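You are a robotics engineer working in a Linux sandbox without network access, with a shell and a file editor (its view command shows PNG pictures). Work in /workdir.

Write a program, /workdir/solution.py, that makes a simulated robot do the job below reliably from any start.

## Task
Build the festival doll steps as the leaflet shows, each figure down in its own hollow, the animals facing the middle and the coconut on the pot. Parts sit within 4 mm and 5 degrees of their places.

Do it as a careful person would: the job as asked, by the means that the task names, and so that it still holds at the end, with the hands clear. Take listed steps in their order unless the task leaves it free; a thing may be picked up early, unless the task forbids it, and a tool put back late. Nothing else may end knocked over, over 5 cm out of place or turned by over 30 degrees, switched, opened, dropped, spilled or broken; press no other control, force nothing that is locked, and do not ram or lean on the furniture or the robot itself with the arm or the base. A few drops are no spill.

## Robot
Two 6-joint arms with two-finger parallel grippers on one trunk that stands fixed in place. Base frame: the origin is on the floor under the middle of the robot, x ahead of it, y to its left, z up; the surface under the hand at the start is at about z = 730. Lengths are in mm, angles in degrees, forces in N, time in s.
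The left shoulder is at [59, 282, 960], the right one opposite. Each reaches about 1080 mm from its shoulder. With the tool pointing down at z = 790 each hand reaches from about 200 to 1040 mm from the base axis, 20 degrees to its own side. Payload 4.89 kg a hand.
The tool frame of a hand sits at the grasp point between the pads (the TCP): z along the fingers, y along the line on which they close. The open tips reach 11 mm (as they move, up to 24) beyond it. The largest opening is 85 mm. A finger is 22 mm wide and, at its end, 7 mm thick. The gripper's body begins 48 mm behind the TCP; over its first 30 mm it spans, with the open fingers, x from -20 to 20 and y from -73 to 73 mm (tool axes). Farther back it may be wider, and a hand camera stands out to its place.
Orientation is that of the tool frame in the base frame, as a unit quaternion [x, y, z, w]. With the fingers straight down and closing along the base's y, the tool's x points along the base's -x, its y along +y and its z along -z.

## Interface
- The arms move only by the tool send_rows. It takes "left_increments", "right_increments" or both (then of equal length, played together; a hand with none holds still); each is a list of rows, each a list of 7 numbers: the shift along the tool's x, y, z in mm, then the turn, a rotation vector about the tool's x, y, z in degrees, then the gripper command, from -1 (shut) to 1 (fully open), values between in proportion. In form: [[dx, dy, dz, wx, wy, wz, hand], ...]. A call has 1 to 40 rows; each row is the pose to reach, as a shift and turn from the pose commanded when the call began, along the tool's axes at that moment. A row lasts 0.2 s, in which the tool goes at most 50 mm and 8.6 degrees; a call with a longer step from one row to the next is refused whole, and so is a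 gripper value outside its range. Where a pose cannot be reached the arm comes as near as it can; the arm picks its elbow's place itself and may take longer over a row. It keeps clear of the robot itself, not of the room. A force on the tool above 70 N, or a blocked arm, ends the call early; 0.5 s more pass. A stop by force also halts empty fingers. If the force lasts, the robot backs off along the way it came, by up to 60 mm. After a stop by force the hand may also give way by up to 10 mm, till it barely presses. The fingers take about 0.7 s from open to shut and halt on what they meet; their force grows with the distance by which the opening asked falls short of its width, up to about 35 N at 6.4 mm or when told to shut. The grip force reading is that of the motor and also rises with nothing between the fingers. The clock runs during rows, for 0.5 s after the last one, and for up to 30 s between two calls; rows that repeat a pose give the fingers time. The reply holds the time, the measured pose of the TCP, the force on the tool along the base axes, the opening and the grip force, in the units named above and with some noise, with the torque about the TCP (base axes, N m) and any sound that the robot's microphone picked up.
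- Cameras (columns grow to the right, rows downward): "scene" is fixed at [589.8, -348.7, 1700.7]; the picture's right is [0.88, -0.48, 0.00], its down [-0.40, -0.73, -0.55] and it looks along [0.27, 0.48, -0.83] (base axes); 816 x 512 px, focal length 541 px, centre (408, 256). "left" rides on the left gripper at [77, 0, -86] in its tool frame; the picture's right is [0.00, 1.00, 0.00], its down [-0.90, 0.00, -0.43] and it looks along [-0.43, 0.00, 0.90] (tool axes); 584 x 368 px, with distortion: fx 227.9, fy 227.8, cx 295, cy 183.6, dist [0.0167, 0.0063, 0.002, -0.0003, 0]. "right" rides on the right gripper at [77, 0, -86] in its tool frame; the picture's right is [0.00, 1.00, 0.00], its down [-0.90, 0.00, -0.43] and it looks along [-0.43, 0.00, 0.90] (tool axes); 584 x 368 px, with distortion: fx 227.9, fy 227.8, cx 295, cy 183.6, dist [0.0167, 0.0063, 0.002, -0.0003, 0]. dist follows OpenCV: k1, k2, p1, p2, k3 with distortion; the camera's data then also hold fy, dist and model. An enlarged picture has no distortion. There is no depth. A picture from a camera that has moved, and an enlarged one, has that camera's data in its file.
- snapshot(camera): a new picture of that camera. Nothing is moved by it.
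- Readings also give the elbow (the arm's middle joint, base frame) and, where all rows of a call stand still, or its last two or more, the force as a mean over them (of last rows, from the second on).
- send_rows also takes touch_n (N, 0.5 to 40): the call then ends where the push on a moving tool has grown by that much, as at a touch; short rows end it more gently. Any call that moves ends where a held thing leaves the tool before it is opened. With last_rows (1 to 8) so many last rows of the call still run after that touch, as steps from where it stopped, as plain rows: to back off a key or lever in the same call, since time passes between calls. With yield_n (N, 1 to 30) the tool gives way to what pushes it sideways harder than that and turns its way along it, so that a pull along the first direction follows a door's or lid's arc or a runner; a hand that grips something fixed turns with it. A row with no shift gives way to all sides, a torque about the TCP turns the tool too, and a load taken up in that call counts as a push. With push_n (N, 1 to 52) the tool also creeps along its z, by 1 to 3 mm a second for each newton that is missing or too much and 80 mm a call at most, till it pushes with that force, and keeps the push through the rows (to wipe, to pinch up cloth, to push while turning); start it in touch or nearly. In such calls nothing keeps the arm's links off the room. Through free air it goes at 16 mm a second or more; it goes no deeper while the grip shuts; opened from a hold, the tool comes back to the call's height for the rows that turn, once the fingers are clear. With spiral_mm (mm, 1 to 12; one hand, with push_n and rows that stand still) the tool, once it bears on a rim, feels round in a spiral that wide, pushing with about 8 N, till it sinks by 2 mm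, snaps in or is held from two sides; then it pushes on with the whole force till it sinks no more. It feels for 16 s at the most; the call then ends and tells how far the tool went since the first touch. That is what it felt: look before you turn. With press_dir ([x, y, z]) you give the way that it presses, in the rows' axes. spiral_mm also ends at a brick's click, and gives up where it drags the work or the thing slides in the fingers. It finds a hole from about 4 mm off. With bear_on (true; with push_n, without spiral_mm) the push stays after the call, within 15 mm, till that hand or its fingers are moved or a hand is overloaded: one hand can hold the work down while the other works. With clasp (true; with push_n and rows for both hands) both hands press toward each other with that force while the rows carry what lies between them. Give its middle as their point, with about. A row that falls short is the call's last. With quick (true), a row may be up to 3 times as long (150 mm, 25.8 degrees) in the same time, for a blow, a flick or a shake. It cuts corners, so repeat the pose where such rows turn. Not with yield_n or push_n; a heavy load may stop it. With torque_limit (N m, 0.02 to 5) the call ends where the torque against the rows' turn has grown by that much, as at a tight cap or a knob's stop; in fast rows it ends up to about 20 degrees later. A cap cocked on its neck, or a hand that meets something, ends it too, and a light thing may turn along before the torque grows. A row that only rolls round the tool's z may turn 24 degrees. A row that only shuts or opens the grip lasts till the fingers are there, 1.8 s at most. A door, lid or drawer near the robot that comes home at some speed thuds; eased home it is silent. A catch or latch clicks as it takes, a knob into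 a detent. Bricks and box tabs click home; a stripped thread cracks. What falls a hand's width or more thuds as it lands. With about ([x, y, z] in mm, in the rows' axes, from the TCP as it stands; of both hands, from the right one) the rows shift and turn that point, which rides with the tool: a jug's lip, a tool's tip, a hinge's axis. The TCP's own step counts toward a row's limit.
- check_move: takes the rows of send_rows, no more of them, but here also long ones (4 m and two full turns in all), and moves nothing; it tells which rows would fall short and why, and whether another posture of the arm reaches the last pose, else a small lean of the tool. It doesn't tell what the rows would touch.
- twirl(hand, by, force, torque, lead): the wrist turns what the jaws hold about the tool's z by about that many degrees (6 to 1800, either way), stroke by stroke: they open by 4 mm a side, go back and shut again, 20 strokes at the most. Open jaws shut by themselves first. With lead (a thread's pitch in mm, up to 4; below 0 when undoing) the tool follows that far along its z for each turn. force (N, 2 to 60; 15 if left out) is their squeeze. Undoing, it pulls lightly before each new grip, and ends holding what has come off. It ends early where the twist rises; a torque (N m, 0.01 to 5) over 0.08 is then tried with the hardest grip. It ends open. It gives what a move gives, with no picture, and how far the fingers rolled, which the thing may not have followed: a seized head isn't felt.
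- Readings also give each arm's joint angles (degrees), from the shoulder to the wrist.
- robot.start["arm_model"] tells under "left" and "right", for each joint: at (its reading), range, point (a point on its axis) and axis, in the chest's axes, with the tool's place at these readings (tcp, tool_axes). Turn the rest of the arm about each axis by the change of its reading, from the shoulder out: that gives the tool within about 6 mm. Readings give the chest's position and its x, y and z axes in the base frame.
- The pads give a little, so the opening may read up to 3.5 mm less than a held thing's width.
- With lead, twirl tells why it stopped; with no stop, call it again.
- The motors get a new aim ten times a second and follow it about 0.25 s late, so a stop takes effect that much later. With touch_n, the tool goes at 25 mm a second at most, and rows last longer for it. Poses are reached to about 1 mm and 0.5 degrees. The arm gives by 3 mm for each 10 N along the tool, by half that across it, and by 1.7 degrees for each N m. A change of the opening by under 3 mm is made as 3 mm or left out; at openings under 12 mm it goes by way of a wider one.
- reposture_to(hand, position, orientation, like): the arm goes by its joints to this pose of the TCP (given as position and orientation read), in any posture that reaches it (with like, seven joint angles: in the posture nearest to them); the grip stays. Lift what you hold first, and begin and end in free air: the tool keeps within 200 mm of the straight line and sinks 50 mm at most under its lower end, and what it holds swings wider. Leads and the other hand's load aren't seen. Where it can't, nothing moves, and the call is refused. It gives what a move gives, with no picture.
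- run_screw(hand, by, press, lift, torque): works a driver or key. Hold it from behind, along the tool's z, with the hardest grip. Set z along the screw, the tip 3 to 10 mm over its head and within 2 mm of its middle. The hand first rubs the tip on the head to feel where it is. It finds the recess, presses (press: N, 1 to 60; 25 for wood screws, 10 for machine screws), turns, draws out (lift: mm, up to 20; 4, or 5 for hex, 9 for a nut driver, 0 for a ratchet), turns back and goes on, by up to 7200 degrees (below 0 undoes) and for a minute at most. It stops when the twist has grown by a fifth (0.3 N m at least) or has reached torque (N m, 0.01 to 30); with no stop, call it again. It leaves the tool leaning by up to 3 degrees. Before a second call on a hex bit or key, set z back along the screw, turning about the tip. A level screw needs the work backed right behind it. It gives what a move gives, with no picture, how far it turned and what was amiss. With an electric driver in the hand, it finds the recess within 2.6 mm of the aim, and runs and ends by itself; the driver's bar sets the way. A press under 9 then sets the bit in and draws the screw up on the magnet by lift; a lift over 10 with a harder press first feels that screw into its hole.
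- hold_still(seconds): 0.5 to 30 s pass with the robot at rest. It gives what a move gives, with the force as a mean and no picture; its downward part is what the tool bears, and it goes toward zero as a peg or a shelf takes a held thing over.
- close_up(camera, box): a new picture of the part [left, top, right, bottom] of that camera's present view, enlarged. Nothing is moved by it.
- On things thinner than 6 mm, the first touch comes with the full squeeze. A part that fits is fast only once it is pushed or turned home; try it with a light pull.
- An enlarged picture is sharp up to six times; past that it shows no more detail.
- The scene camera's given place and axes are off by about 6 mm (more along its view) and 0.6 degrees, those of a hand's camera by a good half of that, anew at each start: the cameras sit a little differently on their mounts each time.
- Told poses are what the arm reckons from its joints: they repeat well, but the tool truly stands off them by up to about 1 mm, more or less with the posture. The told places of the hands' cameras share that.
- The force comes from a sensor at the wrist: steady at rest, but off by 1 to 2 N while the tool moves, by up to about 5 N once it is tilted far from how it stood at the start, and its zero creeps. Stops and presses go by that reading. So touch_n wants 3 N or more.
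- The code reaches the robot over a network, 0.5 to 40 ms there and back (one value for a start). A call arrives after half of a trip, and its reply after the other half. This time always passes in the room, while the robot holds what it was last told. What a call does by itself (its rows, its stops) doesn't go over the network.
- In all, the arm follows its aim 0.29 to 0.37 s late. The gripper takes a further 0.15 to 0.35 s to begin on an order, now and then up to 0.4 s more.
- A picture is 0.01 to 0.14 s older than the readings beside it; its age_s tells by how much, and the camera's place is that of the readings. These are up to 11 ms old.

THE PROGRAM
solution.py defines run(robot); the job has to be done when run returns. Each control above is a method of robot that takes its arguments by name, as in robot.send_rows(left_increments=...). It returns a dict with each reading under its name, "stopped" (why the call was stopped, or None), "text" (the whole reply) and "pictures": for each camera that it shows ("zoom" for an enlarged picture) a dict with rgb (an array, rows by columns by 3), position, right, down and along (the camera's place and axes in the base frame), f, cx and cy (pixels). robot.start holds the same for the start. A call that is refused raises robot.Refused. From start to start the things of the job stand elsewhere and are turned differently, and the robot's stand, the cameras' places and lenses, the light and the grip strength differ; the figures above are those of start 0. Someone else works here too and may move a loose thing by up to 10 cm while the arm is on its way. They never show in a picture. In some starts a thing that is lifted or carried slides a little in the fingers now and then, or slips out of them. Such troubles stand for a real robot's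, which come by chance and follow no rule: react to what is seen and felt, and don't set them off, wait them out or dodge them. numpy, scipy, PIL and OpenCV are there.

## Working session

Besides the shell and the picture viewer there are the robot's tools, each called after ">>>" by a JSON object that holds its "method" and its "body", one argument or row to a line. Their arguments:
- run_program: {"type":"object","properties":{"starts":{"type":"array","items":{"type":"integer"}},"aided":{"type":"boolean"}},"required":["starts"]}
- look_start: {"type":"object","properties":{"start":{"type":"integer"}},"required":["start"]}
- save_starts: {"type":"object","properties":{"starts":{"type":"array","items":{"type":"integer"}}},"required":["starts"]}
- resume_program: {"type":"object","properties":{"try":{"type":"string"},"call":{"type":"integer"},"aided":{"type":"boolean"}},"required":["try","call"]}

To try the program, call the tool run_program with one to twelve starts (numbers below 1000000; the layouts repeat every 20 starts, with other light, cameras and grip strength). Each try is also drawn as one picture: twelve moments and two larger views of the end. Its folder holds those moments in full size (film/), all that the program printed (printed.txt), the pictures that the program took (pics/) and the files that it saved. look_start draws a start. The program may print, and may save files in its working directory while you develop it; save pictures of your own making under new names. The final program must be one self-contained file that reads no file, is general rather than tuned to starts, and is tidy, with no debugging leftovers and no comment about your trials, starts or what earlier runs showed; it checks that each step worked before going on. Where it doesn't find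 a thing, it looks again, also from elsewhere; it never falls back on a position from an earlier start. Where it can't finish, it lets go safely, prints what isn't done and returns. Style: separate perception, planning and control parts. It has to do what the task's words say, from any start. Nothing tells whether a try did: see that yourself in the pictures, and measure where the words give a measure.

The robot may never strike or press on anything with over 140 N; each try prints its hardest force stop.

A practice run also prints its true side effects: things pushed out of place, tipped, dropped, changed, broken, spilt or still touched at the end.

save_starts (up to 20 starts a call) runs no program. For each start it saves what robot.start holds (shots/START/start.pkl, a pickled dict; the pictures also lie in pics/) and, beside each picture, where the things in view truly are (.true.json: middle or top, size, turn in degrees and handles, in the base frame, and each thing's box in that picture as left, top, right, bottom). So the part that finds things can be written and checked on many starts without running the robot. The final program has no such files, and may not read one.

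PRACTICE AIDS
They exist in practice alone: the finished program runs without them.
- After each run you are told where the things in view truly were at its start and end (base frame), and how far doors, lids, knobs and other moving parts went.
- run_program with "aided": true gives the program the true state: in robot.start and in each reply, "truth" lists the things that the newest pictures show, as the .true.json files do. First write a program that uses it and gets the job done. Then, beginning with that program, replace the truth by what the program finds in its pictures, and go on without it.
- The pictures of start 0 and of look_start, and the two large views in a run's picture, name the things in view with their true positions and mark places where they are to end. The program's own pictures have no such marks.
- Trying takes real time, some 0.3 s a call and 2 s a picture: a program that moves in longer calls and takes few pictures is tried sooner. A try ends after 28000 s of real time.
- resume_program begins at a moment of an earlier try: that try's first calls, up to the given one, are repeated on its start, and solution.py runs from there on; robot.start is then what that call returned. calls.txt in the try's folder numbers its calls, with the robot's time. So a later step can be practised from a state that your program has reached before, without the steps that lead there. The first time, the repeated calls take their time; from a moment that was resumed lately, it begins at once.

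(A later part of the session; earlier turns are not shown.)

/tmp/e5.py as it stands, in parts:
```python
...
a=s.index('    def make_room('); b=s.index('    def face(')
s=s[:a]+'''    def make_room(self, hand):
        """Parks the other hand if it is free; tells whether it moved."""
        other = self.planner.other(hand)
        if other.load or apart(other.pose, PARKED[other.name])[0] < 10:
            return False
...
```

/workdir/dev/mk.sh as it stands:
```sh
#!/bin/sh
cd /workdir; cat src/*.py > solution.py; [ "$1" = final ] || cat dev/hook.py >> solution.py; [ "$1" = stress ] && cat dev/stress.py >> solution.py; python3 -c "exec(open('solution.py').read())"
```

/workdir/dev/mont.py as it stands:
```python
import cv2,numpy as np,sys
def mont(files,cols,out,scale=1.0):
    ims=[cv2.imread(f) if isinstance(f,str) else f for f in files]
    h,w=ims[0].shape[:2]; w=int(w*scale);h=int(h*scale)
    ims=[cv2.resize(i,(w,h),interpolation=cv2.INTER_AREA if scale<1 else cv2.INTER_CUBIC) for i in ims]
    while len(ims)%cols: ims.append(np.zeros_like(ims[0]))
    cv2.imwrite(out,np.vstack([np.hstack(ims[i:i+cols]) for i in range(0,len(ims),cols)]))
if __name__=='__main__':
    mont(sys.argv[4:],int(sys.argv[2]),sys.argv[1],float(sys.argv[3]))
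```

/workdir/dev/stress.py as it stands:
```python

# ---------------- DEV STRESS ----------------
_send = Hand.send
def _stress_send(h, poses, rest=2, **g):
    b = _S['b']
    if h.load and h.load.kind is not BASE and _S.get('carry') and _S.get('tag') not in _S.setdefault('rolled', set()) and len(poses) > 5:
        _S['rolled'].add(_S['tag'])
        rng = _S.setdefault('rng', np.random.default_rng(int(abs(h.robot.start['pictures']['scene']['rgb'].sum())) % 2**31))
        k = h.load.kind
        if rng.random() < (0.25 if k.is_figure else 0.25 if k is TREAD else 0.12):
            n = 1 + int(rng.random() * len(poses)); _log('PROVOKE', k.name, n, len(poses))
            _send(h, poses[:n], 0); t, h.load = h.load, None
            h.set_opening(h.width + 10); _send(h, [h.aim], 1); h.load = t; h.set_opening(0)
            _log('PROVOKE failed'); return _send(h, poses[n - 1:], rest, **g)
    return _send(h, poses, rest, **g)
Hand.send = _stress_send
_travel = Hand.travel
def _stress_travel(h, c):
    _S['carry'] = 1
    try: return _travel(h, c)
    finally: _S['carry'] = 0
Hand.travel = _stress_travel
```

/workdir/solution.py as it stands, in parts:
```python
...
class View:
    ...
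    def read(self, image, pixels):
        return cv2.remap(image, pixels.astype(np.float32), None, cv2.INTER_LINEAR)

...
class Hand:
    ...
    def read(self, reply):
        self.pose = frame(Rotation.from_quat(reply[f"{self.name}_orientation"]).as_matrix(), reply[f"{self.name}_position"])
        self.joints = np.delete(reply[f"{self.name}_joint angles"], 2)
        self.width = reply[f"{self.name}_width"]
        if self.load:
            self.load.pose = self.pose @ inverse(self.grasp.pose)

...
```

```bash
cd /workdir && sed -n 1,380p src/e_world.py
```

```text
# =============================================================================
# Perception: keeping track of the things
# =============================================================================

GOOD_MATCH = 0.27
FALLEN_SPREAD = (4, 4, 3, 8, 8, 8)


def resting_spread(kind):
    """How far a thing that stands upright may be off along and about the base's axes."""
    return 3, 3, 1.2, 0.3, 0.3, 8 if kind.is_figure else 2


def held_spread(kind):
    """How far a held thing may be off along and about the axes of the pads."""
    rocking = 2.5 if kind.is_figure else 0.4
    return 2, 0.5, 3, rocking, 4, rocking


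@dataclass(eq=False)
class Thing:
    kind: Kind
    pose: np.ndarray

    @property
    def part(self):
        return self.kind.shape, self.pose

    @property
    def middle(self):
        return carry(self.pose, self.kind.shape.middle)

    def corners(self, margin=0.0):
        low, high = self.kind.shape.low - margin, self.kind.shape.high + margin
        return carry(self.pose, box(*np.c_[low, high].ravel()))


class World:
    """What is known of the things on the table."""

    def __init__(self):
        self.things, self.strays = [], []
        self.places = leaflet_places()
        self.fixtures = [(Solids([box(560, 1400, -700, 1000, TABLE_Z - 40, TABLE_Z)]), np.eye(4))]
        self.unexplored = [(Solids([box(600, 1400, -700, 1000, TABLE_Z, TABLE_Z + 140)]), np.eye(4))]

    def all(self, *kinds):
        return [thing for thing in self.things if thing.kind in kinds]

    @property
    def base(self):
        return self.all(BASE)[0]

    @property
    def stand(self):
        return [self.base] + [place.thing for place in self.places if place.thing]

    @property
    def open_places(self):
        """The filled places that nothing has been built over."""
        filled = [place for place in self.places if place.thing]
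        return [place for place in filled if place.kind.is_figure or place.kind is filled[-1].kind]

    @contextlib.contextmanager
    def without(self, things):
        """Leaves some things off the map for a while."""
        known, self.things = self.things, [thing for thing in self.things if thing not in things]
        try:
            yield
        finally:
            self.things = known

    def missing(self, kinds):
        return [kind for kind in kinds if len(self.all(kind)) < kind.count]

    def forget(self, thing):
        """Takes a part off the map; it stays among the strays till one of its kind turns up."""
        self.strays.append(thing)
        if thing is not self.base:
            self.things.remove(thing)
        for place in self.places:
            if place.thing is thing:
                place.thing = None

    def add(self, thing):
        self.things.append(thing)
        if strays := [stray for stray in self.strays if stray.kind is thing.kind]:
            self.strays.remove(min(strays, key=lambda stray: apart(stray.pose, thing.pose)[0]))
        for place in self.vacant(thing.kind):
            if self.fits(place, thing):
                place.thing = thing

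    def vacant(self, kind):
        return [place for place in self.places if place.kind is kind and not place.thing and self.bearer(place)]

    def loose(self, *kinds):
        return [thing for thing in self.all(*kinds) if thing not in self.stand]

    def parts(self, without=()):
        return [thing.part for thing in self.things if thing not in without]

    def obstacles(self, without=()):
        zones = [(Solids([lathe([(130, 0), (130, stray.kind.shape.high[2])], 8)]), shift(*stray.middle[:2], TRAY_Z)) for stray in self.strays]
        return self.parts(without) + self.fixtures + self.unexplored + zones

    def bearer(self, place):
        return place.bearer.thing if place.bearer else self.base

    def crowding(self, kind, pose, reach):
        """The loose parts within reach of such a thing at this pose, the nearest first."""
        points = carry(pose, kind.shape.face_points[::3])
        gaps = {thing: thing.kind.shape.gap(carry(inverse(thing.pose), points)).min() for thing in self.loose(*PARTS)}
        return sorted((thing for thing in gaps if gaps[thing] < reach), key=gaps.get)

    def seat(self, place):
        if place.bearer is None:
            return self.base.pose @ place.offset
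        return (place.bearer.thing.pose if place.bearer.thing else self.seat(place.bearer)) @ place.offset

    def seats(self, place):
        return [self.seat(place) @ spin for spin in place.kind.spins]

    def nearest_seat(self, place, pose):
        return min(self.seats(place), key=lambda seat: apart(seat, pose)[1])

    def move_stand(self, motion):
        for thing in self.stand:
            thing.pose = motion @ thing.pose

    def relief(self):
        """A function that gives the height of the known things under each of many points."""
        corner, cell, heights = np.array([300, -800]), 5, np.full((240, 380), TABLE_Z, np.float32)

        def cells(points):
            return tuple(np.moveaxis(np.clip((points[..., :2] - corner) / cell, 0, np.array(heights.shape) - 1).astype(int), -1, 0))

        for shape, pose in self.parts():
            points = carry(pose, np.vstack([shape.face_points, shape.edge_points]))
            np.maximum.at(heights, cells(points), points[:, 2])
        heights = cv2.morphologyEx(heights, cv2.MORPH_CLOSE, np.ones((3, 3)))
        return lambda points: heights[cells(points)]

    def fits(self, place, thing, leniency=1.0):
        distance, angle = apart(self.nearest_seat(place, thing.pose), thing.pose)
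        return distance < (4 if thing.kind.is_figure else 3) * leniency and (angle if thing.kind.fold else lean(thing.pose)) < 4 * leniency

    def is_taken(self, thing):
        """Whether a thing would lie inside a known one."""
        shape = thing.kind.shape
        points = carry(thing.pose, (shape.face_points - 2 * shape.face_normals)[::5])
        for other in self.things:
            if np.linalg.norm(other.middle - thing.middle) < other.kind.shape.radius + shape.radius:
                inside = other.kind.shape.gap(carry(inverse(other.pose), points)) < -1
                if inside.mean() > (0.35 if other.kind in (BASE, TREAD, POT) and other.kind is not thing.kind else 0.15):
                    return True
        return False


class Perception:
    """Takes pictures and finds the things in them."""

    def __init__(self, robot, hands, world):
        self.robot, self.hands, self.world = robot, hands, world
        self.corrections = {name: np.eye(4) for name in robot.start["pictures"]}
        self.gains = {name: np.ones(3) for name in robot.start["pictures"]}
        self.whole = {name: View(name, picture, np.eye(4), np.ones(3), []) for name, picture in robot.start["pictures"].items()}

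    def look(self, camera, points=None):
        """A new picture, enlarged about the points."""
        whole = self.whole[camera]
        low, high = np.zeros(2), whole.size
        if points is not None:
            told = self.hands[camera].pose @ CAMERA_ON_TOOL if camera in self.hands else whole.told
            pixels = np.clip(whole.project(points, told @ self.corrections[camera]), 0, whole.size)
            size = np.minimum(np.maximum(np.ptp(pixels, axis=0) + 8, whole.size / 5), whole.size)
            low = np.clip((pixels.min(0) + pixels.max(0) - size) / 2, 0, whole.size - size)
            high = low + size
        picture = self.robot.close_up(camera=camera, box=[float(v) for v in (*low, *high)])["pictures"]["zoom"]
        robot_parts = [(gripper(round(hand.width) + 1, name != camera), hand.pose) for name, hand in self.hands.items()]
        robot_parts += [(hand.arm.solids(hand.joints), np.eye(4)) for name, hand in self.hands.items() if name != camera]
        return View(camera, picture, self.corrections[camera], self.gains[camera], robot_parts)

    def look_over(self, camera, area, tiles):
        """Enlarged pictures of an area, so many along each of its sides."""
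        middle, first, second = area
        centres = (2 * np.arange(tiles) + 1) / tiles - 1
        first, second, reach = np.array(first), np.array(second), 1 / tiles + 25 / np.linalg.norm(first)
        return [self.look(camera, middle + box(a - reach, a + reach, b - reach, b + reach, -1, 1) @ np.array([first, second, 25 * Z]) + 20 * Z)
                for a in centres for b in centres]

    def match(self, thing, views, pose=None):
        """How well the pictures bear out a thing (0 to 1), or None if it hardly shows."""
        shape, pose, others = thing.kind.shape, thing.pose if pose is None else pose, self.world.parts([thing])
        edges, length = edge_support(shape, pose, views, others)
        colours = colour_support(shape, pose, views, others)
        return None if length < 2 * shape.radius else edges * (1 if thing.kind in KEPT_ON else colours)

    def is_borne_out(self, thing, views):
        return (score := self.match(thing, views)) is None or score > GOOD_MATCH

    def calibrate(self, camera, views):
        """Finds how a hand's camera sits on its mount and tints its pictures, from several views of the base."""
        base = Guess([self.world.base.part], self.world.base.pose, (10, 10, 1, 0.15, 0.15, 3))
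        step = fit([base], views, reaches=(12, 9, 6, 4, 2, 1, 0.8), loose_cameras={camera: (4, 4, 10, 0.5, 0.5, 0.5)})[camera]
        if edge_support(BASE.shape, base.pose, views)[0] < 0.65:
            return False
        self.corrections[camera] = self.corrections[camera] @ twist(step)
        self.world.base.pose = base.pose
        top = carry(base.pose, grid(BASE_HEIGHT * Z, 60 * X, 80 * Y, 10))
        tint = np.median(np.vstack([view.read(view.smooth, view.project(top)[None])[0] for view in views]), axis=0)
        self.gains[camera] = self.gains[camera] * BASE_TINT * tint[1] / tint
        return True

    def seeds(self, kind, views, area, fallen):
        """Many poses in which such a thing may lie in an area, mostly where its colours show."""
        shape, relief, rng = kind.shape, self.world.relief(), np.random.default_rng(len(views))
        places = grid(*area, 4)
        places[:, 2] = relief(places) if fallen else area[0][2]
        evidence = colour_evidence(shape, views, places + min(shape.middle[2], 15 if fallen else np.inf) * Z) + 1e-3
        likelihood = (evidence / evidence.max()) ** (6 if kind.is_figure else 2)
        count = (8000 if kind.is_figure else 40000) * (6 if fallen else 1)
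        places = places[rng.choice(len(places), count, p=likelihood / likelihood.sum())]
        rotations = Rotation.from_rotvec(rng.uniform(-kind.swivel, kind.swivel, (count, 1)) * Z, degrees=True)
        if fallen:
            tipping = rng.normal(size=(count, 3)) * rng.choice((0.01, 0.01, 0.1, 0.25, 1.0), (count, 1))
            rests = np.array(kind.rests)[rng.integers(len(kind.rests), size=count), :3, :3]
            rotations = rotations * Rotation.from_rotvec(tipping) * Rotation.from_matrix(rests)
        poses = np.tile(np.eye(4, dtype=np.float32), (count, 1, 1))
        poses[:, :3, :3] = rotations.as_matrix()
        poses[:, :3, 3] = places - poses[:, :3, :3] @ shape.middle * (1, 1, 0)
        if fallen:
            probes = np.vstack([points[rng.choice(len(points), 24)] for points in (shape.corners, shape.face_points)]).astype(np.float32)
            for some in np.array_split(poses, count // 4000):
                points = probes @ some[:, :3, :3].transpose(0, 2, 1) + some[:, None, :3, 3]
                sunk = np.sort(relief(points) - points[..., 2], axis=1)
                some[:, 2, 3] += sunk[np.arange(len(some)), rng.choice((-1, -1, -3, -8), len(some))]
        return poses

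    def candidates(self, kind, views, area, fallen):
        """Likely poses of such a thing in an area, fitted to the pictures."""
        shape, seeds = kind.shape, self.seeds(kind, views, area, fallen)
        freedom, spread = ((1, 1, 1, 1, 1, 1), FALLEN_SPREAD) if fallen else ((1, 1, 0, 0, 0, 1), resting_spread(kind))
        poses = best_poses(kind, views, seeds, 4 if kind.is_figure else 7, freedom, 10 if fallen else kind.count + 3)
        flips = [shift(*shape.middle) @ turn(axis, 180) @ shift(*-shape.middle) for axis in (X, Y, Z) if fallen and not kind.is_figure]
        seats = [[self.world.seat(place)] for place in self.world.vacant(kind) if fallen]
        for rivals in [[pose] + [pose @ flip for flip in flips] for pose in poses[:1 if kind in KEPT_ON else None]] + seats:
            guesses = [Guess([(shape, pose)], shift(*carry(pose, shape.middle)), spread) for pose in rivals]
            for guess in guesses:
                fit([guess], views, self.world.parts())
            yield max((guess.pose for guess in guesses), key=lambda pose: len(rivals) == 1 or self.evidence(shape, pose, views))

    def evidence(self, shape, pose, views):
        """Grows with how much of the pictures a shape explains."""
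        share, length = edge_support(shape, pose, views, self.world.parts())
        return share * np.sqrt(length) * colour_support(shape, pose, views, self.world.parts())

    def discover(self, kinds, views, area, fallen=False):
        """Adds the missing things of these kinds that show in an area, the clearest first, and gives them."""
        world, known = self.world, len(self.world.things)
        for view in views:
            view.discount(world.parts())
        options = [Thing(kind, pose) for kind in world.missing(kinds) for pose in self.candidates(kind, views, area, fallen)]
        for bar in (1.7 * GOOD_MATCH, 1.3 * GOOD_MATCH, GOOD_MATCH):
            options = [thing for thing in options if world.missing([thing.kind]) and not world.is_taken(thing)]
            scores = {thing: (self.match(thing, views) or 0) * (1 if lean(thing.pose) < 10 else 0.85) for thing in options}
            for thing in sorted(options, key=scores.get, reverse=True):
                if scores[thing] > bar and world.missing([thing.kind]) and not world.is_taken(thing):
                    world.add(thing)
        return world.things[known:]

    def refit(self, thing, views, pivot, spread, ranges):
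        """How well a thing matches, and where, when it is let shift along and turn about the pivot's axes within these ranges."""
        shape, rng = thing.kind.shape, np.random.default_rng(0)
        steps = rng.uniform(-1, 1, (3000, 6)) * ranges * np.repeat((1, min(1, 45 / shape.radius)), 3)
        seeds = np.tile(np.eye(4), (len(steps), 1, 1))
        seeds[:, :3, 3], seeds[:, :3, :3] = steps[:, :3], Rotation.from_rotvec(steps[:, 3:], degrees=True).as_matrix()
        starts = best_poses(thing.kind, views, pivot @ seeds @ inverse(pivot) @ thing.pose, 2, np.sign(ranges), 3, pivot[:3, :3])
        options = []
        for start in (thing.pose, *starts):
            guess = Guess([thing.part], pivot, spread, untwist(inverse(pivot) @ start @ inverse(thing.pose) @ pivot))
            fit([guess], views, self.world.parts([thing]), (3, 2, 1.2, 0.8))
            options.append((self.match(thing, views, guess.pose) or 0, guess.pose))
        return max(options, key=lambda option: option[0] / (1 + sum(apart(option[1], thing.pose)) / 80))

    def refit_askew(self, thing, views):
        return self.refit(thing, views, shift(*thing.middle), FALLEN_SPREAD, (6, 6, 4, 12, 12, 12))

    def refit_lying(self, thing, views):
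        if lean(thing.pose) > 4 or any(hand.load is thing for hand in self.hands.values()):
            return self.refit_askew(thing, views)
        return self.refit(thing, views, shift(*thing.middle), resting_spread(thing.kind), (12, 12, 0, 0, 0, 25 * (thing.kind.fold > 0)))

    def locate(self, thing, views):
        """Corrects the pose of a thing that should be about where it was; tells whether it is there."""
        score, pose = self.refit_lying(thing, views)
        if score > GOOD_MATCH:
            thing.pose = pose
        return score > GOOD_MATCH

    def locate_held(self, hand, views):
        """Corrects the pose of the held thing, which may have slid between the pads; tells whether it shows there."""
        score, pose = self.refit(hand.load, views, hand.pads, held_spread(hand.load.kind), (14, 0, 14, 0, 25, 0))
        if score > GOOD_MATCH:
            hand.regard(pose)
        return score > GOOD_MATCH

    def locate_stand(self, views, area):
        """Finds the base anew, and takes what is built on it along."""
        world = self.world
        before = self.match(world.base, views) or 0
        with world.without(world.stand):
            found = self.discover([BASE], views, (np.r_[area[0][:2], TABLE_Z], *area[1:]))
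        for motion in [base.pose @ inverse(world.base.pose) for base in found]:
            world.move_stand(motion)
            if (self.match(world.base, views) or 0) < before:
                world.move_stand(inverse(motion))

    def in_view(self, views, middle, reach):
        """The parts about a point that might have been disturbed, and that should show in the pictures."""
        fast = [hand.load for hand in self.hands.values()] + [thing for thing in self.world.stand if not thing.kind.is_figure]
        return [thing for thing in self.world.all(*PARTS) if thing not in fast
                and np.linalg.norm(thing.middle - middle) < reach + thing.kind.shape.radius and self.exposure(thing, views) > 0.55]

    def gone(self, views, middle, reach):
        """The parts about a point of which the pictures show no trace."""
        return [thing for thing in self.in_view(views, middle, reach) if colour_support(*thing.part, views, self.world.parts([thing])) < 0.4
                and self.refit_lying(thing, views)[0] < 0.7 * GOOD_MATCH]

    def review(self, views, middle, reach):
        """Corrects the loose parts about a point that were pushed a little, and forgets what is no longer there."""
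        for thing in self.in_view(views, middle, reach):
            if thing not in self.world.stand and not self.is_borne_out(thing, views) and not self.locate(thing, views):
                self.world.forget(thing)
        for thing in self.gone(views, middle, reach):
            self.world.forget(thing)

    def exposure(self, thing, views):
        """The share of a thing that nothing hides, in the picture that shows most of it."""
        points = carry(thing.pose, thing.kind.shape.face_points[::4])
        return max(view.shows(points, self.world.parts([thing])).mean() for view in views)

    def fit_with_stand(self, place, thing, guesses, views, reaches):
        """Fits the stand about a place, along with the guesses for a thing. The first picture sets the frame."""
        world = self.world
        things = [other for other in world.stand if other is not thing
                  and (not other.kind.is_figure or place.bearer and other is place.bearer.thing)]
        stand = Guess([other.part for other in things], shift(*world.seat(place)[:3, 3]), (3, 3, 1.5, 0.3, 0.3, 1))
        loose = {view.camera: (1.5, 1.5, 1.5, 0.25, 0.25, 0.25) for view in views if view.camera != views[0].camera}
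        fit(guesses + [stand], views, world.parts(things + [thing] * len(guesses)), reaches, loose)
        world.move_stand(stand.motion)

    def measure(self, hand, place, views):
        """Corrects the poses of the held thing and of the stand; tells whether the pictures bear out each."""
        thing = hand.load
        if len(views) > 1:
            self.fit_with_stand(place, thing, [], views, (6, 4, 2.5, 1.5))
        self.locate_held(hand, views)
        held = Guess([thing.part], hand.pads, held_spread(thing.kind))
        self.fit_with_stand(place, thing, [held], views, (4, 2.5, 1.5, 0.8, 0.8))
        hand.regard(held.pose)
        bearer = self.world.bearer(place)
        borne = self.is_borne_out(bearer, views) or \
            bool(place.bearer) and self.locate_placed(place.bearer, views) and self.world.fits(place.bearer, bearer)
        return self.is_borne_out(thing, views), borne

    def locate_placed(self, place, views):
        """Measures a thing on its place against the stand, as seated unless it shows much better askew; tells whether it shows."""
        thing = place.thing
        if len(views) > 1:
            self.fit_with_stand(place, thing, [], views, (4, 2.5, 1.5))
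        guess = Guess([thing.part], thing.pose, (2, 2, 0.8, 0.5, 0.5, 8 if thing.kind.is_figure else 2))
        self.fit_with_stand(place, thing, [guess], views, (3, 2, 1.5, 0.8, 0.8))
        if (score := self.match(thing, views, guess.pose)) is None:
            return True
        thing.pose = guess.pose
        if score < 1.5 * GOOD_MATCH and (askew := self.refit_askew(thing, views))[0] > 1.55 * score:
            score, thing.pose = askew
        return score > 0.85 * GOOD_MATCH
```

```bash
cd /workdir && python3 dev/mont.py view/a.png 2 1.0 runs/024_start77/ov/025.jpg runs/024_start77/ov/026.jpg runs/024_start77/ov/031.jpg runs/024_start77/ov/032.jpg runs/024_start77/ov/035.jpg runs/024_start77/ov/036.jpg; python3 -c "
from PIL import Image; print(Image.open('/workdir/view/a.png').size)"
```

```text
(1168, 1116)
```

View /workdir/view/a.png

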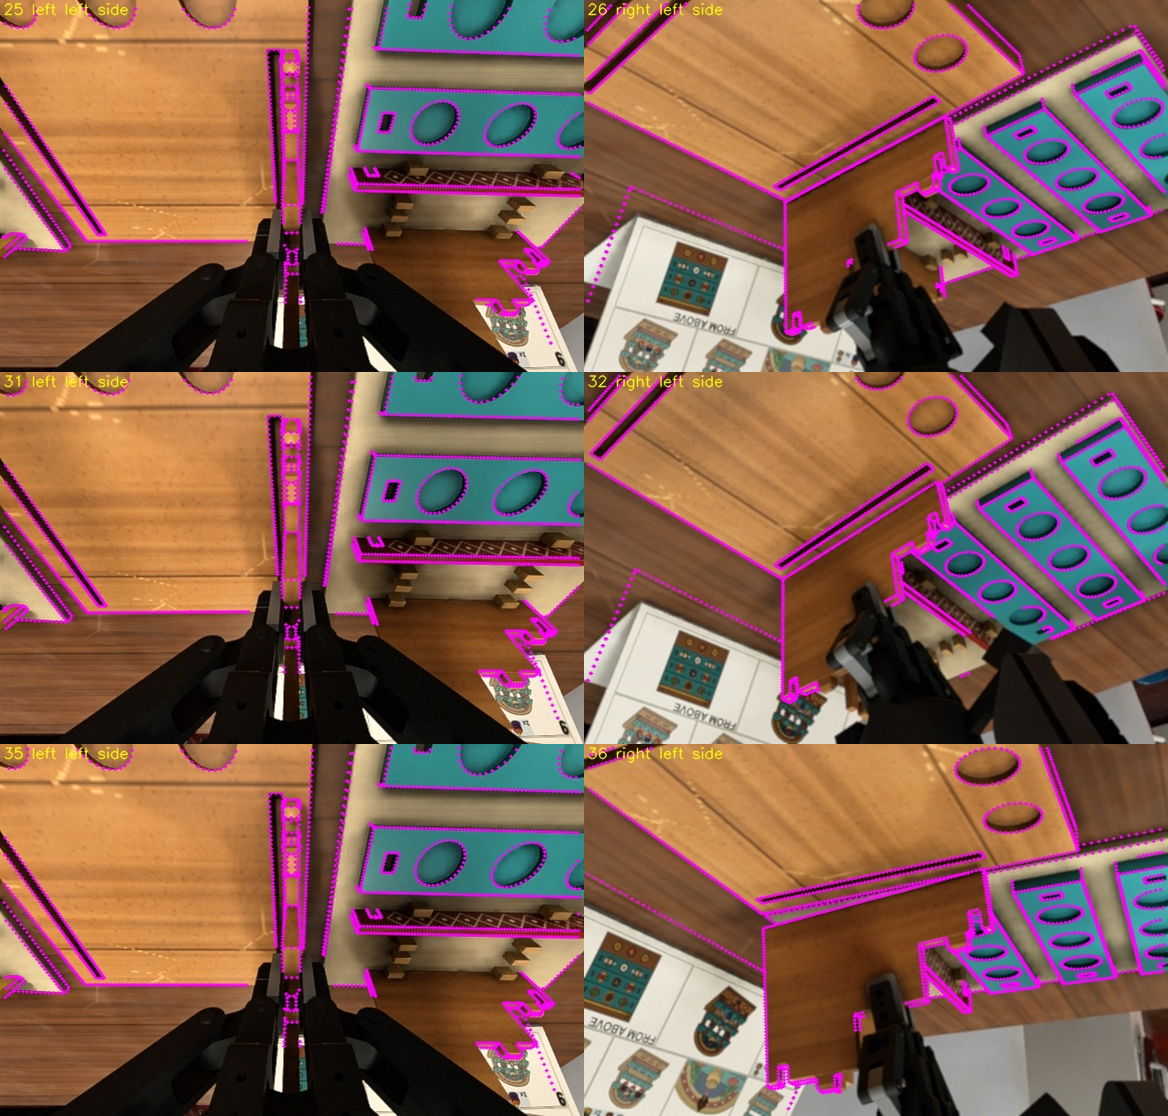

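```bash
cd /workdir && python3 dev/mont.py view/a.png 2 1.0 runs/024_start77/ov/050.jpg runs/024_start77/ov/051.jpg runs/024_start77/ov/052.jpg runs/024_start77/ov/053.jpg runs/024_start77/ov/071.jpg runs/024_start77/ov/072.jpg; grep -h "seated arch" runs/02[34]*/log.txt | cut -c1-150; cat src/g_control.py
```

```text
 207.8 c89    seated arch True 0.61 seat [-0.4 -0.4 0.2 0.0 -0.0 -0.1] off [0.2 0.1 -0.1 -0.1 0.1 0.0] 
 216.2 c93    seated arch True 0.56 seat [0.0 0.7 1.1 -0.1 -0.2 0.1] off [0.0 -0.3 -0.2 -0.2 0.3 -0.0] 
 218.4 c92    seated arch True 0.61 seat [0.4 -0.4 -0.6 0.1 0.1 -0.0] off [-0.7 -0.2 0.0 -0.1 0.0 0.1] 
 232.8 c100   seated arch True 0.67 seat [0.3 -0.4 -0.2 -0.1 0.1 -0.1] off [0.0 0.3 0.2 -0.0 -0.0 0.1] 
 231.8 c97    seated arch True 0.6 seat [-0.3 0.2 -0.4 -0.1 0.1 -0.0] off [-0.3 -0.2 -0.1 -0.0 0.2 0.2] 
 193.8 c83    seated arch True 0.51 seat [0.8 -0.8 0.0 0.1 0.1 -0.2] off [-1.1 -0.9 0.6 -0.5 0.2 -0.3] 
 242.2 c108   seated arch True 0.53 seat [-0.1 -0.8 -0.3 0.0 0.2 -0.1] off [0.2 -0.0 0.1 -0.3 -0.4 0.1] 
 227.4 c99    seated arch True 0.53 seat [-0.2 -0.7 0.6 0.0 -0.1 -0.2] off [0.6 -0.0 -1.2 -0.1 0.0 -0.2] 
 221.5 c96    seated arch True 0.49 seat [-0.3 -1.3 0.7 0.1 -0.2 -0.0] off [2.0 -0.4 4.8 1.6 -2.4 -0.5] 
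 253.3 c111   seated arch True 0.6 seat [-0.5 -0.4 0.8 -0.2 -0.2 -0.3] off [0.0 0.8 -0.2 -0.0 0.3 0.1] 
 209.5 c92    seated arch True 0.58 seat [0.5 -0.3 0.1 -0.0 0.1 -0.1] off [0.3 0.2 -0.3 -0.0 -0.0 0.1] 
 215.2 c91    seated arch True 0.51 seat [-0.4 -0.4 0.8 0.0 -0.3 -0.0] off [0.1 -0.2 -1.2 0.1 0.1 0.3] 
 209.7 c89    seated arch True 0.59 seat [0.1 0.3 1.2 -0.1 -0.1 0.1] off [-0.2 -0.4 -0.2 -0.2 0.2 0.1] 
 196.9 c83    seated arch True 0.46 seat [-0.8 -1.7 1.1 0.1 -0.3 -0.2] off [-0.2 -4.4 5.0 3.2 0.0 0.5] 
 241.1 c104   seated arch True 0.59 seat [0.2 -0.5 -0.1 0.2 0.2 -0.0] off [-0.3 -0.6 0.2 -0.2 -0.1 -0.1] 
 216.7 c97    seated arch True 0.57 seat [0.5 0.5 0.7 0.0 -0.1 0.0] off [-0.0 -0.4 -0.2 -0.1 0.0 0.2] 
 209.3 c92    seated arch True 0.52 seat [-0.1 -0.2 -0.2 0.0 0.0 -0.1] off [-0.1 -0.0 -0.4 -0.0 -0.0 0.0] 
 211.1 c91    seated arch True 0.53 seat [-0.5 -0.6 0.8 -0.0 -0.3 -0.1] off [0.2 0.1 -1.1 0.1 0.3 -0.0] 
 234.6 c101   seated arch True 0.54 seat [-0.6 -0.4 -0.0 -0.0 -0.1 -0.2] off [-1.0 -0.3 0.2 -0.1 0.6 -0.2] 
 257.4 c119   seated arch True 0.37 seat [0.3 1.6 0.2 -0.4 -0.0 -0.0] off [2.6 3.3 3.6 -0.8 0.1 1.3] 
 366.0 c151   seated arch True 0.39 seat [-0.3 0.7 0.1 0.1 -0.1 -0.1] off [1.7 -0.0 6.7 -3.6 -3.2 0.7] 
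 390.5 c165   seated arch True 0.4 seat [-0.2 2.1 0.6 -0.6 -0.2 -0.0] off [-3.6 -2.0 7.4 -0.7 -1.0 -0.7] 
 415.0 c179   seated arch True 0.5 seat [0.6 0.4 -1.7 -0.3 0.4 -0.0] off [-0.1 0.4 -1.0 -0.3 -0.2 0.3] 
 232.8 c99    seated arch True 0.58 seat [0.3 -0.0 -0.3 0.1 0.0 0.0] off [-0.0 -0.4 -0.2 -0.1 0.2 0.1] 
 280.1 c100   seated arch True 0.57 seat [0.6 0.6 0.6 -0.0 -0.0 -0.1] off [0.0 -0.3 -0.0 0.0 -0.1 0.3] 


# =============================================================================
# Control
# =============================================================================

class Trouble(Exception):
    """A step did not go as planned."""


class Lost(Trouble):
    """A thing is not where it was thought to be."""

    def __init__(self, thing, why):
        super().__init__(f"the {thing.kind.name} {why}")
        self.thing = thing


class Hand:
    """Moves one arm and its gripper, and knows what they hold."""

    def __init__(self, robot, name):
        self.robot, self.name, self.arm = robot, name, Arm(name)
        self.opening = FULL_OPENING
        self.load = self.grasp = None
        self.read(robot.start)
        self.aim = self.pose

    @property
    def pads(self):
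        """The frame between the pads, with y along the line of closing and z as nearly down as can be."""
        return self.pose @ shift(0, 0, 12) @ turn(Y, np.degrees(np.arctan2(-self.pose[2, 0], -self.pose[2, 2])))

    def read(self, reply):
        self.pose = frame(Rotation.from_quat(reply[f"{self.name}_orientation"]).as_matrix(), reply[f"{self.name}_position"])
        self.joints = np.delete(reply[f"{self.name}_joint angles"], 2)
        self.width = reply[f"{self.name}_width"]
        if self.load:
            self.load.pose = self.pose @ inverse(self.grasp.pose)

    def send(self, poses, rest=2, **guards):
        """Goes through the poses and rests for so many rows; tells whether nothing stopped it."""
        grip = float(np.clip(2 * self.opening / FULL_OPENING - 1, -1, 1))
        rows = [[*map(float, untwist(inverse(self.aim) @ pose)), grip] for pose in list(poses) + list(poses[-1:]) * rest]
        reply = self.robot.send_rows(**{f"{self.name}_increments": rows}, **guards)
        self.read(reply)
        arrived = not reply["stopped"] and apart(self.pose, poses[-1])[0] < 5
        if arrived:
            self.aim = between(poses[-1], self.pose, 0.35 if rest else 0)
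        else:
            way = [between(a, b, share) for a, b in zip([self.aim] + poses, poses) for share in np.linspace(0, 1, 12)]
            nearest = min(way, key=lambda pose: sum(apart(pose, self.pose)))
            self.aim = nearest if max(apart(nearest, self.pose)) < 2 else self.pose
        if self.load and self.width < self.grasp.width - 4:
            self.check_grip()
        return arrived

    def check_grip(self):
        """Lets the fingers settle, and makes sure that something is still between them."""
        self.read(self.robot.hold_still(seconds=0.8))
        self.grasp.width = self.width
        if self.width < 3:
            thing, self.load = self.load, None
            raise Lost(thing, "slipped out of the fingers")

    def travel(self, corners):
        """Follows straight lines in the joint angles, slowly near their ends."""
        poses = []
        for a, b in zip(corners, corners[1:]):
            fine = self.arm.tool(np.linspace(a, b, 40))
            lengths = [max(distance / 45, angle / 7.7) for distance, angle in map(apart, fine, fine[1:])]
            done = np.r_[0, np.cumsum(lengths)]
            count = int(np.ceil(done[-1] + 1.4))
            speeds = np.minimum(1, 0.45 * (1 + np.minimum(np.arange(count), np.arange(count)[::-1])))
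            shares = np.interp(np.cumsum(speeds) / speeds.sum() * done[-1], done, np.linspace(0, 1, 40))
            poses += list(self.arm.tool(a + shares[:, None] * (b - a)))
        while poses:
            count = next((k for k, pose in enumerate(poses[:37]) if apart(self.aim, pose)[1] > 165), min(37, len(poses)))
            some, poses = poses[:count], poses[count:]
            if not self.send(some, 0 if poses else 2):
                raise Trouble(f"the {self.name} arm was held up on its way")

    def slide(self, *legs, rest=0, **guards):
        """Goes straight to the pose of each leg, by steps of at most its length; tells whether it got there."""
        poses = [self.aim]
        for target, step in legs:
            distance, angle = apart(poses[-1], target)
            count = int(np.clip(np.ceil(max(distance / step, angle / 4)), 1, 24))
            poses += [between(poses[-1], target, (k + 1) / count) for k in range(count)]
        return self.send(poses[1:], rest, **guards)

    def set_opening(self, opening):
        self.opening = opening
        self.send([self.aim], 0)

    def close_on(self, thing, grasp):
        """Shuts the fingers; tells whether they hold something of the right width."""
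        self.set_opening(0)
        if not -4.5 < self.width - grasp.width < 2.5:
            return False
        self.load, self.grasp = thing, replace(grasp, width=self.width)
        self.regard(thing.pose)
        return True

    def regard(self, pose):
        """Takes the held thing to be at this pose."""
        self.load.pose, self.grasp.pose = pose, inverse(pose) @ self.pose

    def let_go(self, gap=RELEASE_GAP):
        """Opens a little and draws the fingers back."""
        self.load = None
        self.set_opening(np.clip(self.width + min(gap + 0.5, self.grasp.play + 0.6), 14, FULL_OPENING))
        self.slide((self.aim @ shift(0, 0, -16), 8), (self.aim @ shift(0, 0, -self.grasp.back), 16), rest=1)
```

View /workdir/view/a.png

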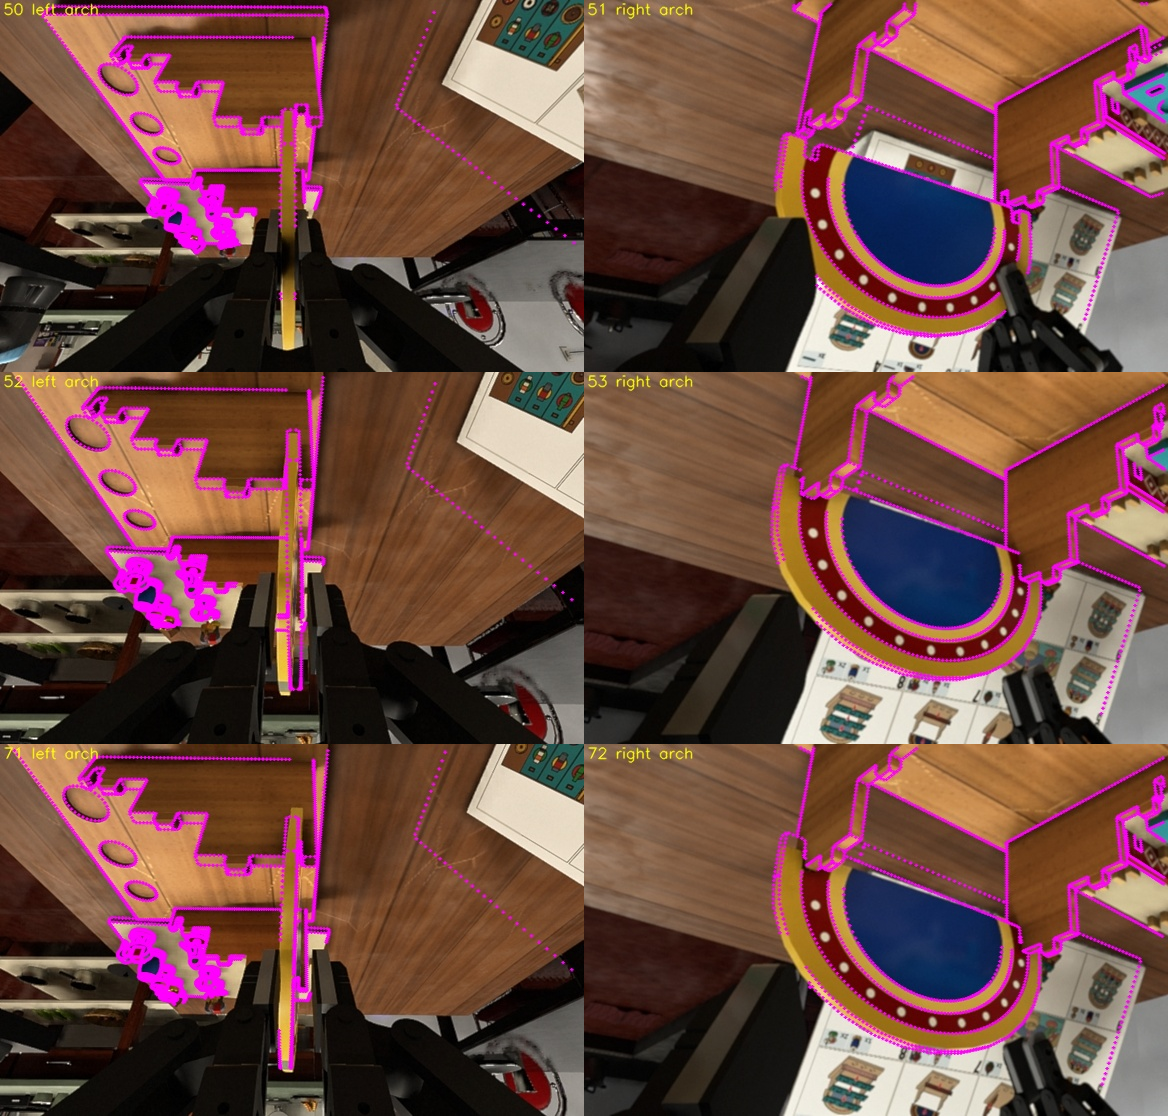

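```bash
cd /workdir && for d in runs/023_* runs/024_*; do awk -v d=${d#runs/} '/FILL arch/{f=1} /FILL apron/{f=0} f&&/reach (left|right) arch/{r=$0; sub(/.*reach /,"",r)} f&&/ measure /{m=$0; sub(/.*held/,"held",m)} f&&/slide .*touch_n.: 9/{e=$0; sub(/.*err/,"err",e); sub(/ F .*/,"",e)} f&&/seated arch/{s=$0; sub(/.*off/,"off",s); print d, r, m, e, s}' $d/log.txt; done | cut -c1-290
```

```text
023_start60 left arch (972 24 812 t50 a-82) w 7 g2.9 held [-0.5 -0.2 0.6 -0.0 0.1 -0.1] seat [0.2 0.8 -1.0 0.0 -0.0 -0.0] off [-10.0 -1.0 39.3 0.1 0.3 0.0] err [0.3 -0.3 5.8 -0.2 -0.0 -0.0] off [0.2 0.1 -0.1 -0.1 0.1 0.0] 
023_start61 left arch (760 31 916 t30 a-90) w 7 g1.6 held [-0.3 0.8 1.3 0.1 0.2 -0.2] seat [0.3 -0.8 -0.5 -0.0 0.2 -0.1] off [-9.0 1.6 39.0 0.2 0.1 -0.0] err [0.1 -0.7 6.0 -0.4 -0.1 -0.1] off [0.0 -0.3 -0.2 -0.2 0.3 -0.0] 
023_start62 left arch (760 -54 951 t30 a-90) w 7 g0.7 held [-0.8 3.8 4.2 4.3 0.9 -0.2] seat [0.3 0.7 0.5 -0.1 -0.1 -0.0] off [-10.8 1.5 41.3 4.4 0.9 -0.0] err [-0.7 0.6 6.5 -0.3 -0.1 0.0] off [-0.7 -0.2 0.0 -0.1 0.0 0.1] 
023_start63 left arch (759 29 903 t24 a-90) w 7 g1.2 held [-1.5 -0.5 4.2 -2.3 0.7 -0.4] seat [-0.7 0.3 -0.8 0.1 0.0 0.0] off [-9.3 -0.3 42.1 -2.3 0.5 -0.3] err [-0.2 -0.1 6.1 -0.2 -0.0 -0.3] off [0.0 0.3 0.2 -0.0 -0.0 0.1] 
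023_start64 left arch (761 -54 951 t30 a-90) w 7 g0.7 held [-0.1 1.0 1.5 -0.6 0.1 -0.1] seat [0.6 0.4 -0.2 0.1 -0.0 -0.1] off [-9.5 0.4 39.7 -0.6 0.2 -0.0] err [-0.6 -0.3 6.2 -0.2 0.0 0.1] off [-0.3 -0.2 -0.1 -0.0 0.2 0.2] 
023_start65 left arch (946 24 811 t50 a-87) w 7 g2.9 held [-1.8 0.2 1.1 -0.2 0.2 -0.2] seat [0.3 -1.0 0.5 -0.1 0.2 -0.2] off [-11.3 1.1 38.9 -0.2 0.1 -0.2] err [0.6 0.1 5.7 -0.4 0.1 -0.2] off [-1.1 -0.9 0.6 -0.5 0.2 -0.3] 
023_start66 left arch (957 6 827 t40 a-78) w 7 g2.5 held [0.3 1.9 -0.9 -0.2 0.1 -0.2] seat [0.7 1.2 -1.7 -0.0 0.1 0.1] off [-8.5 0.7 38.2 -0.3 -0.2 -0.2] err [0.3 0.4 5.2 -0.3 -0.2 -0.2] off [0.2 -0.0 0.1 -0.3 -0.4 0.1] 
023_start67 right arch (947 -223 800 t50 a87) w 7 g4.0 held [-0.3 -1.8 0.7 0.0 -0.1 0.0] seat [0.8 -0.1 2.5 0.2 -0.1 -0.3] off [-10.2 -1.9 36.9 -0.2 -0.3 0.4] err [-0.5 -0.8 5.0 0.3 -0.2 -0.1] off [0.6 -0.0 -1.2 -0.1 0.0 -0.2] 
023_start68 right arch (958 -206 796 t60 a89) w 7 g4.9 held [0.4 -0.3 1.0 0.4 0.3 0.3] seat [1.4 -0.1 0.1 0.1 -0.1 -0.2] off [-10.4 0.9 39.4 0.4 0.3 0.6] err [0.3 -0.4 6.0 1.1 -0.3 0.0] off [2.0 -0.4 4.8 1.6 -2.4 -0.5] 
023_start68 left arch (927 300 917 t18 a-86) w 7 g1.2 held [-1.3 0.9 0.3 1.7 0.4 0.2] seat [-1.5 1.2 -0.7 -0.1 0.2 0.1] off [-8.5 1.1 38.8 1.9 0.2 -0.0] err [-0.2 -0.1 5.6 -0.1 0.2 -0.1] off [0.0 0.8 -0.2 -0.0 0.3 0.1] 
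023_start69 left arch (949 7 826 t40 a-85) w 7 g2.5 held [0.2 1.8 -1.4 0.2 0.1 -0.1] seat [-0.3 -0.7 1.4 0.0 -0.2 0.1] off [-8.1 3.7 34.5 0.1 0.6 -0.0] err [0.4 -0.2 5.6 -0.1 -0.3 0.0] off [0.3 0.2 -0.3 -0.0 -0.0 0.1] 
024_start70 right arch (955 -230 800 t50 a83) w 7 g4.0 held [0.4 -0.1 0.1 -0.2 0.1 -0.0] seat [0.7 -1.4 2.1 0.0 -0.2 -0.3] off [-9.2 1.5 35.8 -0.1 0.4 0.3] err [-0.6 0.1 5.2 0.4 -0.3 -0.1] off [0.1 -0.2 -1.2 0.1 0.1 0.3] 
024_start71 left arch (957 10 812 t50 a-83) w 7 g2.9 held [-0.1 0.9 -1.8 0.1 0.1 -0.2] seat [-0.3 -0.1 -0.0 0.0 -0.1 -0.1] off [-9.3 1.2 36.1 0.2 0.2 -0.2] err [-0.2 -0.1 5.4 -0.3 -0.1 0.2] off [-0.2 -0.4 -0.2 -0.2 0.2 0.1] 
024_start72 right arch (964 -196 800 t50 a91) w 7 g4.0 held [1.7 -1.4 -0.1 -0.3 -0.5 -0.8] seat [-1.8 1.3 1.0 -0.0 -0.3 0.5] off [-5.8 -1.8 35.8 -0.4 -0.2 -1.2] err [-0.1 -0.8 5.4 0.7 -0.3 -0.1] off [-0.2 -4.4 5.0 3.2 0.0 0.5] 
024_start72 left arch (904 223 950 t17 a-91) w 7 g0.3 held [-0.4 -5.3 -0.8 -3.4 0.3 0.3] seat [-0.2 0.2 -0.1 -0.1 -0.0 -0.0] off [-8.3 -5.2 36.6 -3.4 0.2 0.4] err [-0.1 0.2 5.4 -0.2 -0.2 0.0] off [-0.3 -0.6 0.2 -0.2 -0.1 -0.1] 
024_start73 left arch (962 9 830 t50 a-86) w 7 g3.7 held [-0.3 -1.1 0.4 -0.6 0.1 -0.0] seat [-0.2 -0.7 -0.0 -0.2 0.0 -0.1] off [-9.1 0.5 38.0 -0.3 0.0 0.1] err [0.2 -0.3 5.6 -0.2 -0.2 0.1] off [-0.0 -0.4 -0.2 -0.1 0.0 0.2] 
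024_start74 left arch (760 32 915 t30 a-90) w 7 g1.6 held [-0.6 -2.3 0.9 -2.2 0.1 -0.2] seat [-0.2 -0.3 0.1 0.1 -0.0 -0.0] off [-8.7 -2.3 37.7 -2.1 -0.0 -0.3] err [0.2 0.4 5.6 -0.5 0.1 -0.3] off [-0.1 -0.0 -0.4 -0.0 -0.0 0.0] 
024_start75 right arch (945 -219 799 t50 a86) w 7 g4.0 held [0.5 -1.2 1.0 0.2 -0.3 0.1] seat [0.9 -0.6 0.3 0.0 -0.1 0.2] off [-10.3 -0.5 37.3 -0.2 -0.2 0.0] err [-0.5 -0.3 5.4 0.4 -0.2 0.1] off [0.2 0.1 -1.1 0.1 0.3 -0.0] 
024_start76 left arch (977 42 799 t50 a-83) w 7 g4.0 held [-1.1 1.4 2.2 -0.3 0.2 -0.3] seat [0.6 0.5 0.4 -0.3 0.1 -0.1] off [-10.1 1.1 39.2 0.3 0.1 -0.3] err [0.4 0.4 5.6 -0.3 0.1 -0.1] off [-1.0 -0.3 0.2 -0.1 0.6 -0.2] 
024_start77 left arch (760 32 917 t30 a-90) w 7 g1.6 held [-0.9 -3.4 -0.6 -2.9 0.3 -0.4] seat [0.2 -0.4 -1.5 -0.3 0.4 -0.1] off [-10.1 -2.8 38.2 -2.5 0.0 -0.2] err [-0.1 0.4 7.1 -0.7 -0.1 0.3] off [2.6 3.3 3.6 -0.8 0.1 1.3] 
024_start77 left arch (939 317 906 t34 a-86) w 7 g1.6 held [-1.2 -2.2 -0.4 -3.0 0.4 -0.5] seat [0.1 -1.0 -0.3 0.1 0.2 0.1] off [-10.5 -1.4 38.1 -3.1 0.3 -0.8] err [-0.4 0.6 6.2 -0.6 -0.2 -0.1] off [1.7 -0.0 6.7 -3.6 -3.2 0.7] 
024_start77 left arch (939 316 905 t34 a-86) w 7 g1.6 held [-1.7 -1.2 -0.4 -1.0 0.2 -0.8] seat [0.1 -1.9 -0.3 0.4 0.1 -0.1] off [-9.9 1.0 37.8 -1.4 0.2 -0.4] err [-0.7 0.2 7.2 -0.7 -0.1 0.1] off [-3.6 -2.0 7.4 -0.7 -1.0 -0.7] 
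024_start77 left arch (939 311 910 t31 a-91) w 7 g1.6 held [-0.3 -3.8 -0.1 -2.5 0.2 -0.3] seat [-1.0 -1.2 2.6 0.8 -0.6 0.2] off [-8.2 -2.7 35.8 -3.6 0.7 -0.7] err [0.3 0.5 3.9 -0.4 -0.1 -0.2] off [-0.1 0.4 -1.0 -0.3 -0.2 0.3] 
024_start78 left arch (760 -55 951 t30 a-91) w 7 g0.7 held [-0.3 1.1 1.0 -0.7 -0.1 -0.3] seat [-0.3 0.7 0.1 0.1 -0.2 0.1] off [-8.8 0.0 39.0 -0.3 -0.0 -0.4] err [-0.1 -0.1 5.8 -0.2 0.0 0.1] off [-0.0 -0.4 -0.2 -0.1 0.2 0.1] 
024_start79 left arch (964 16 829 t60 a-89) w 7 g4.6 held [0.1 0.6 -1.0 -0.2 0.1 0.1] seat [0.3 -1.4 1.4 0.0 -0.2 0.1] off [-8.9 1.7 35.9 -0.2 0.2 0.1] err [0.2 0.1 5.3 -0.2 -0.2 -0.0] off [0.0 -0.3 -0.0 0.0 -0.1 0.3] 
```

```bash
cd /workdir && dev/mk.sh final && python3 - <<'E'
import ast,re,collections
src=open('solution.py').read()
t=ast.parse(src)
names=collections.Counter(re.findall(r'[A-Za-z_]\w*',src))
defs=[]
for n in ast.walk(t):
    if isinstance(n,(ast.FunctionDef,ast.ClassDef)): defs.append(n.name)
for n in t.body:
    if isinstance(n,ast.Assign):
        for x in ast.walk(n.targets[0]):
            if isinstance(x,ast.Name): defs.append(x.id)
    if isinstance(n,(ast.Import,ast.ImportFrom)):
        defs+= [(a.asname or a.name).split('.')[0] for a in n.names]
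print('unused:',[d for d in defs if names[d]<2 and not d.startswith('__')])
print('max line',max(map(len,src.splitlines())), 'lines',len(src.splitlines()))
E
grep -nE "open\(|pickle|imwrite|truth|debug|TODO|print\(|start [0-9]|trial" solution.py; python3 -m pyflakes solution.py 2>&1 | head; sed -n 1,60p solution.py
```

```text
unused: ['heading']
max line 146 lines 2346
2315:                    print(f"{place.name}: {trouble}")
2344:            print(f"Stopped: {trouble}")
2346:    print("Not done: " + ", ".join(missing) if missing else "The doll steps are built.")
python3.13: No module named pyflakes
"""Builds the festival doll steps with a two-armed robot.

The file has five parts: geometry, the models of the things, perception,
planning and control, followed by the job itself. Lengths are in mm, angles in
degrees, poses are 4 x 4 matrices in the robot's base frame.
"""
import collections
import contextlib
import functools
import itertools
from dataclasses import dataclass, field, replace

import cv2
import numpy as np
from scipy.spatial import ConvexHull
from scipy.spatial.transform import Rotation

# =============================================================================
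# Geometry
# =============================================================================

X, Y, Z = np.eye(3)


def unit(v):
    v = np.asarray(v, float)
    return v / np.maximum(np.linalg.norm(v, axis=-1, keepdims=True), 1e-12)


def dot(a, b):
    return np.einsum("...k,...k->...", a, b)


def off_line(point, a, b):
    """The distance of a point from the stretch between a and b."""
    share = np.clip(dot(point - a, b - a) / (dot(b - a, b - a) + 1e-9), 0, 1)
    off = a + share[..., None] * (b - a) - point
    return np.sqrt(dot(off, off))


def frame(rotation=None, origin=(0, 0, 0)):
    pose = np.eye(4)
    if rotation is not None:
        pose[:3, :3] = rotation
    pose[:3, 3] = origin
    return pose


def shift(x=0.0, y=0.0, z=0.0):
    return frame(None, (x, y, z))


def turn(axis, degrees):
    return frame(cv2.Rodrigues(np.radians(degrees) * np.asarray(axis, float))[0])


def twist(step):
    """The pose for a shift and a rotation vector, given as six numbers."""
    return frame(cv2.Rodrigues(np.radians(np.asarray(step[3:6], float)))[0], step[:3])
```

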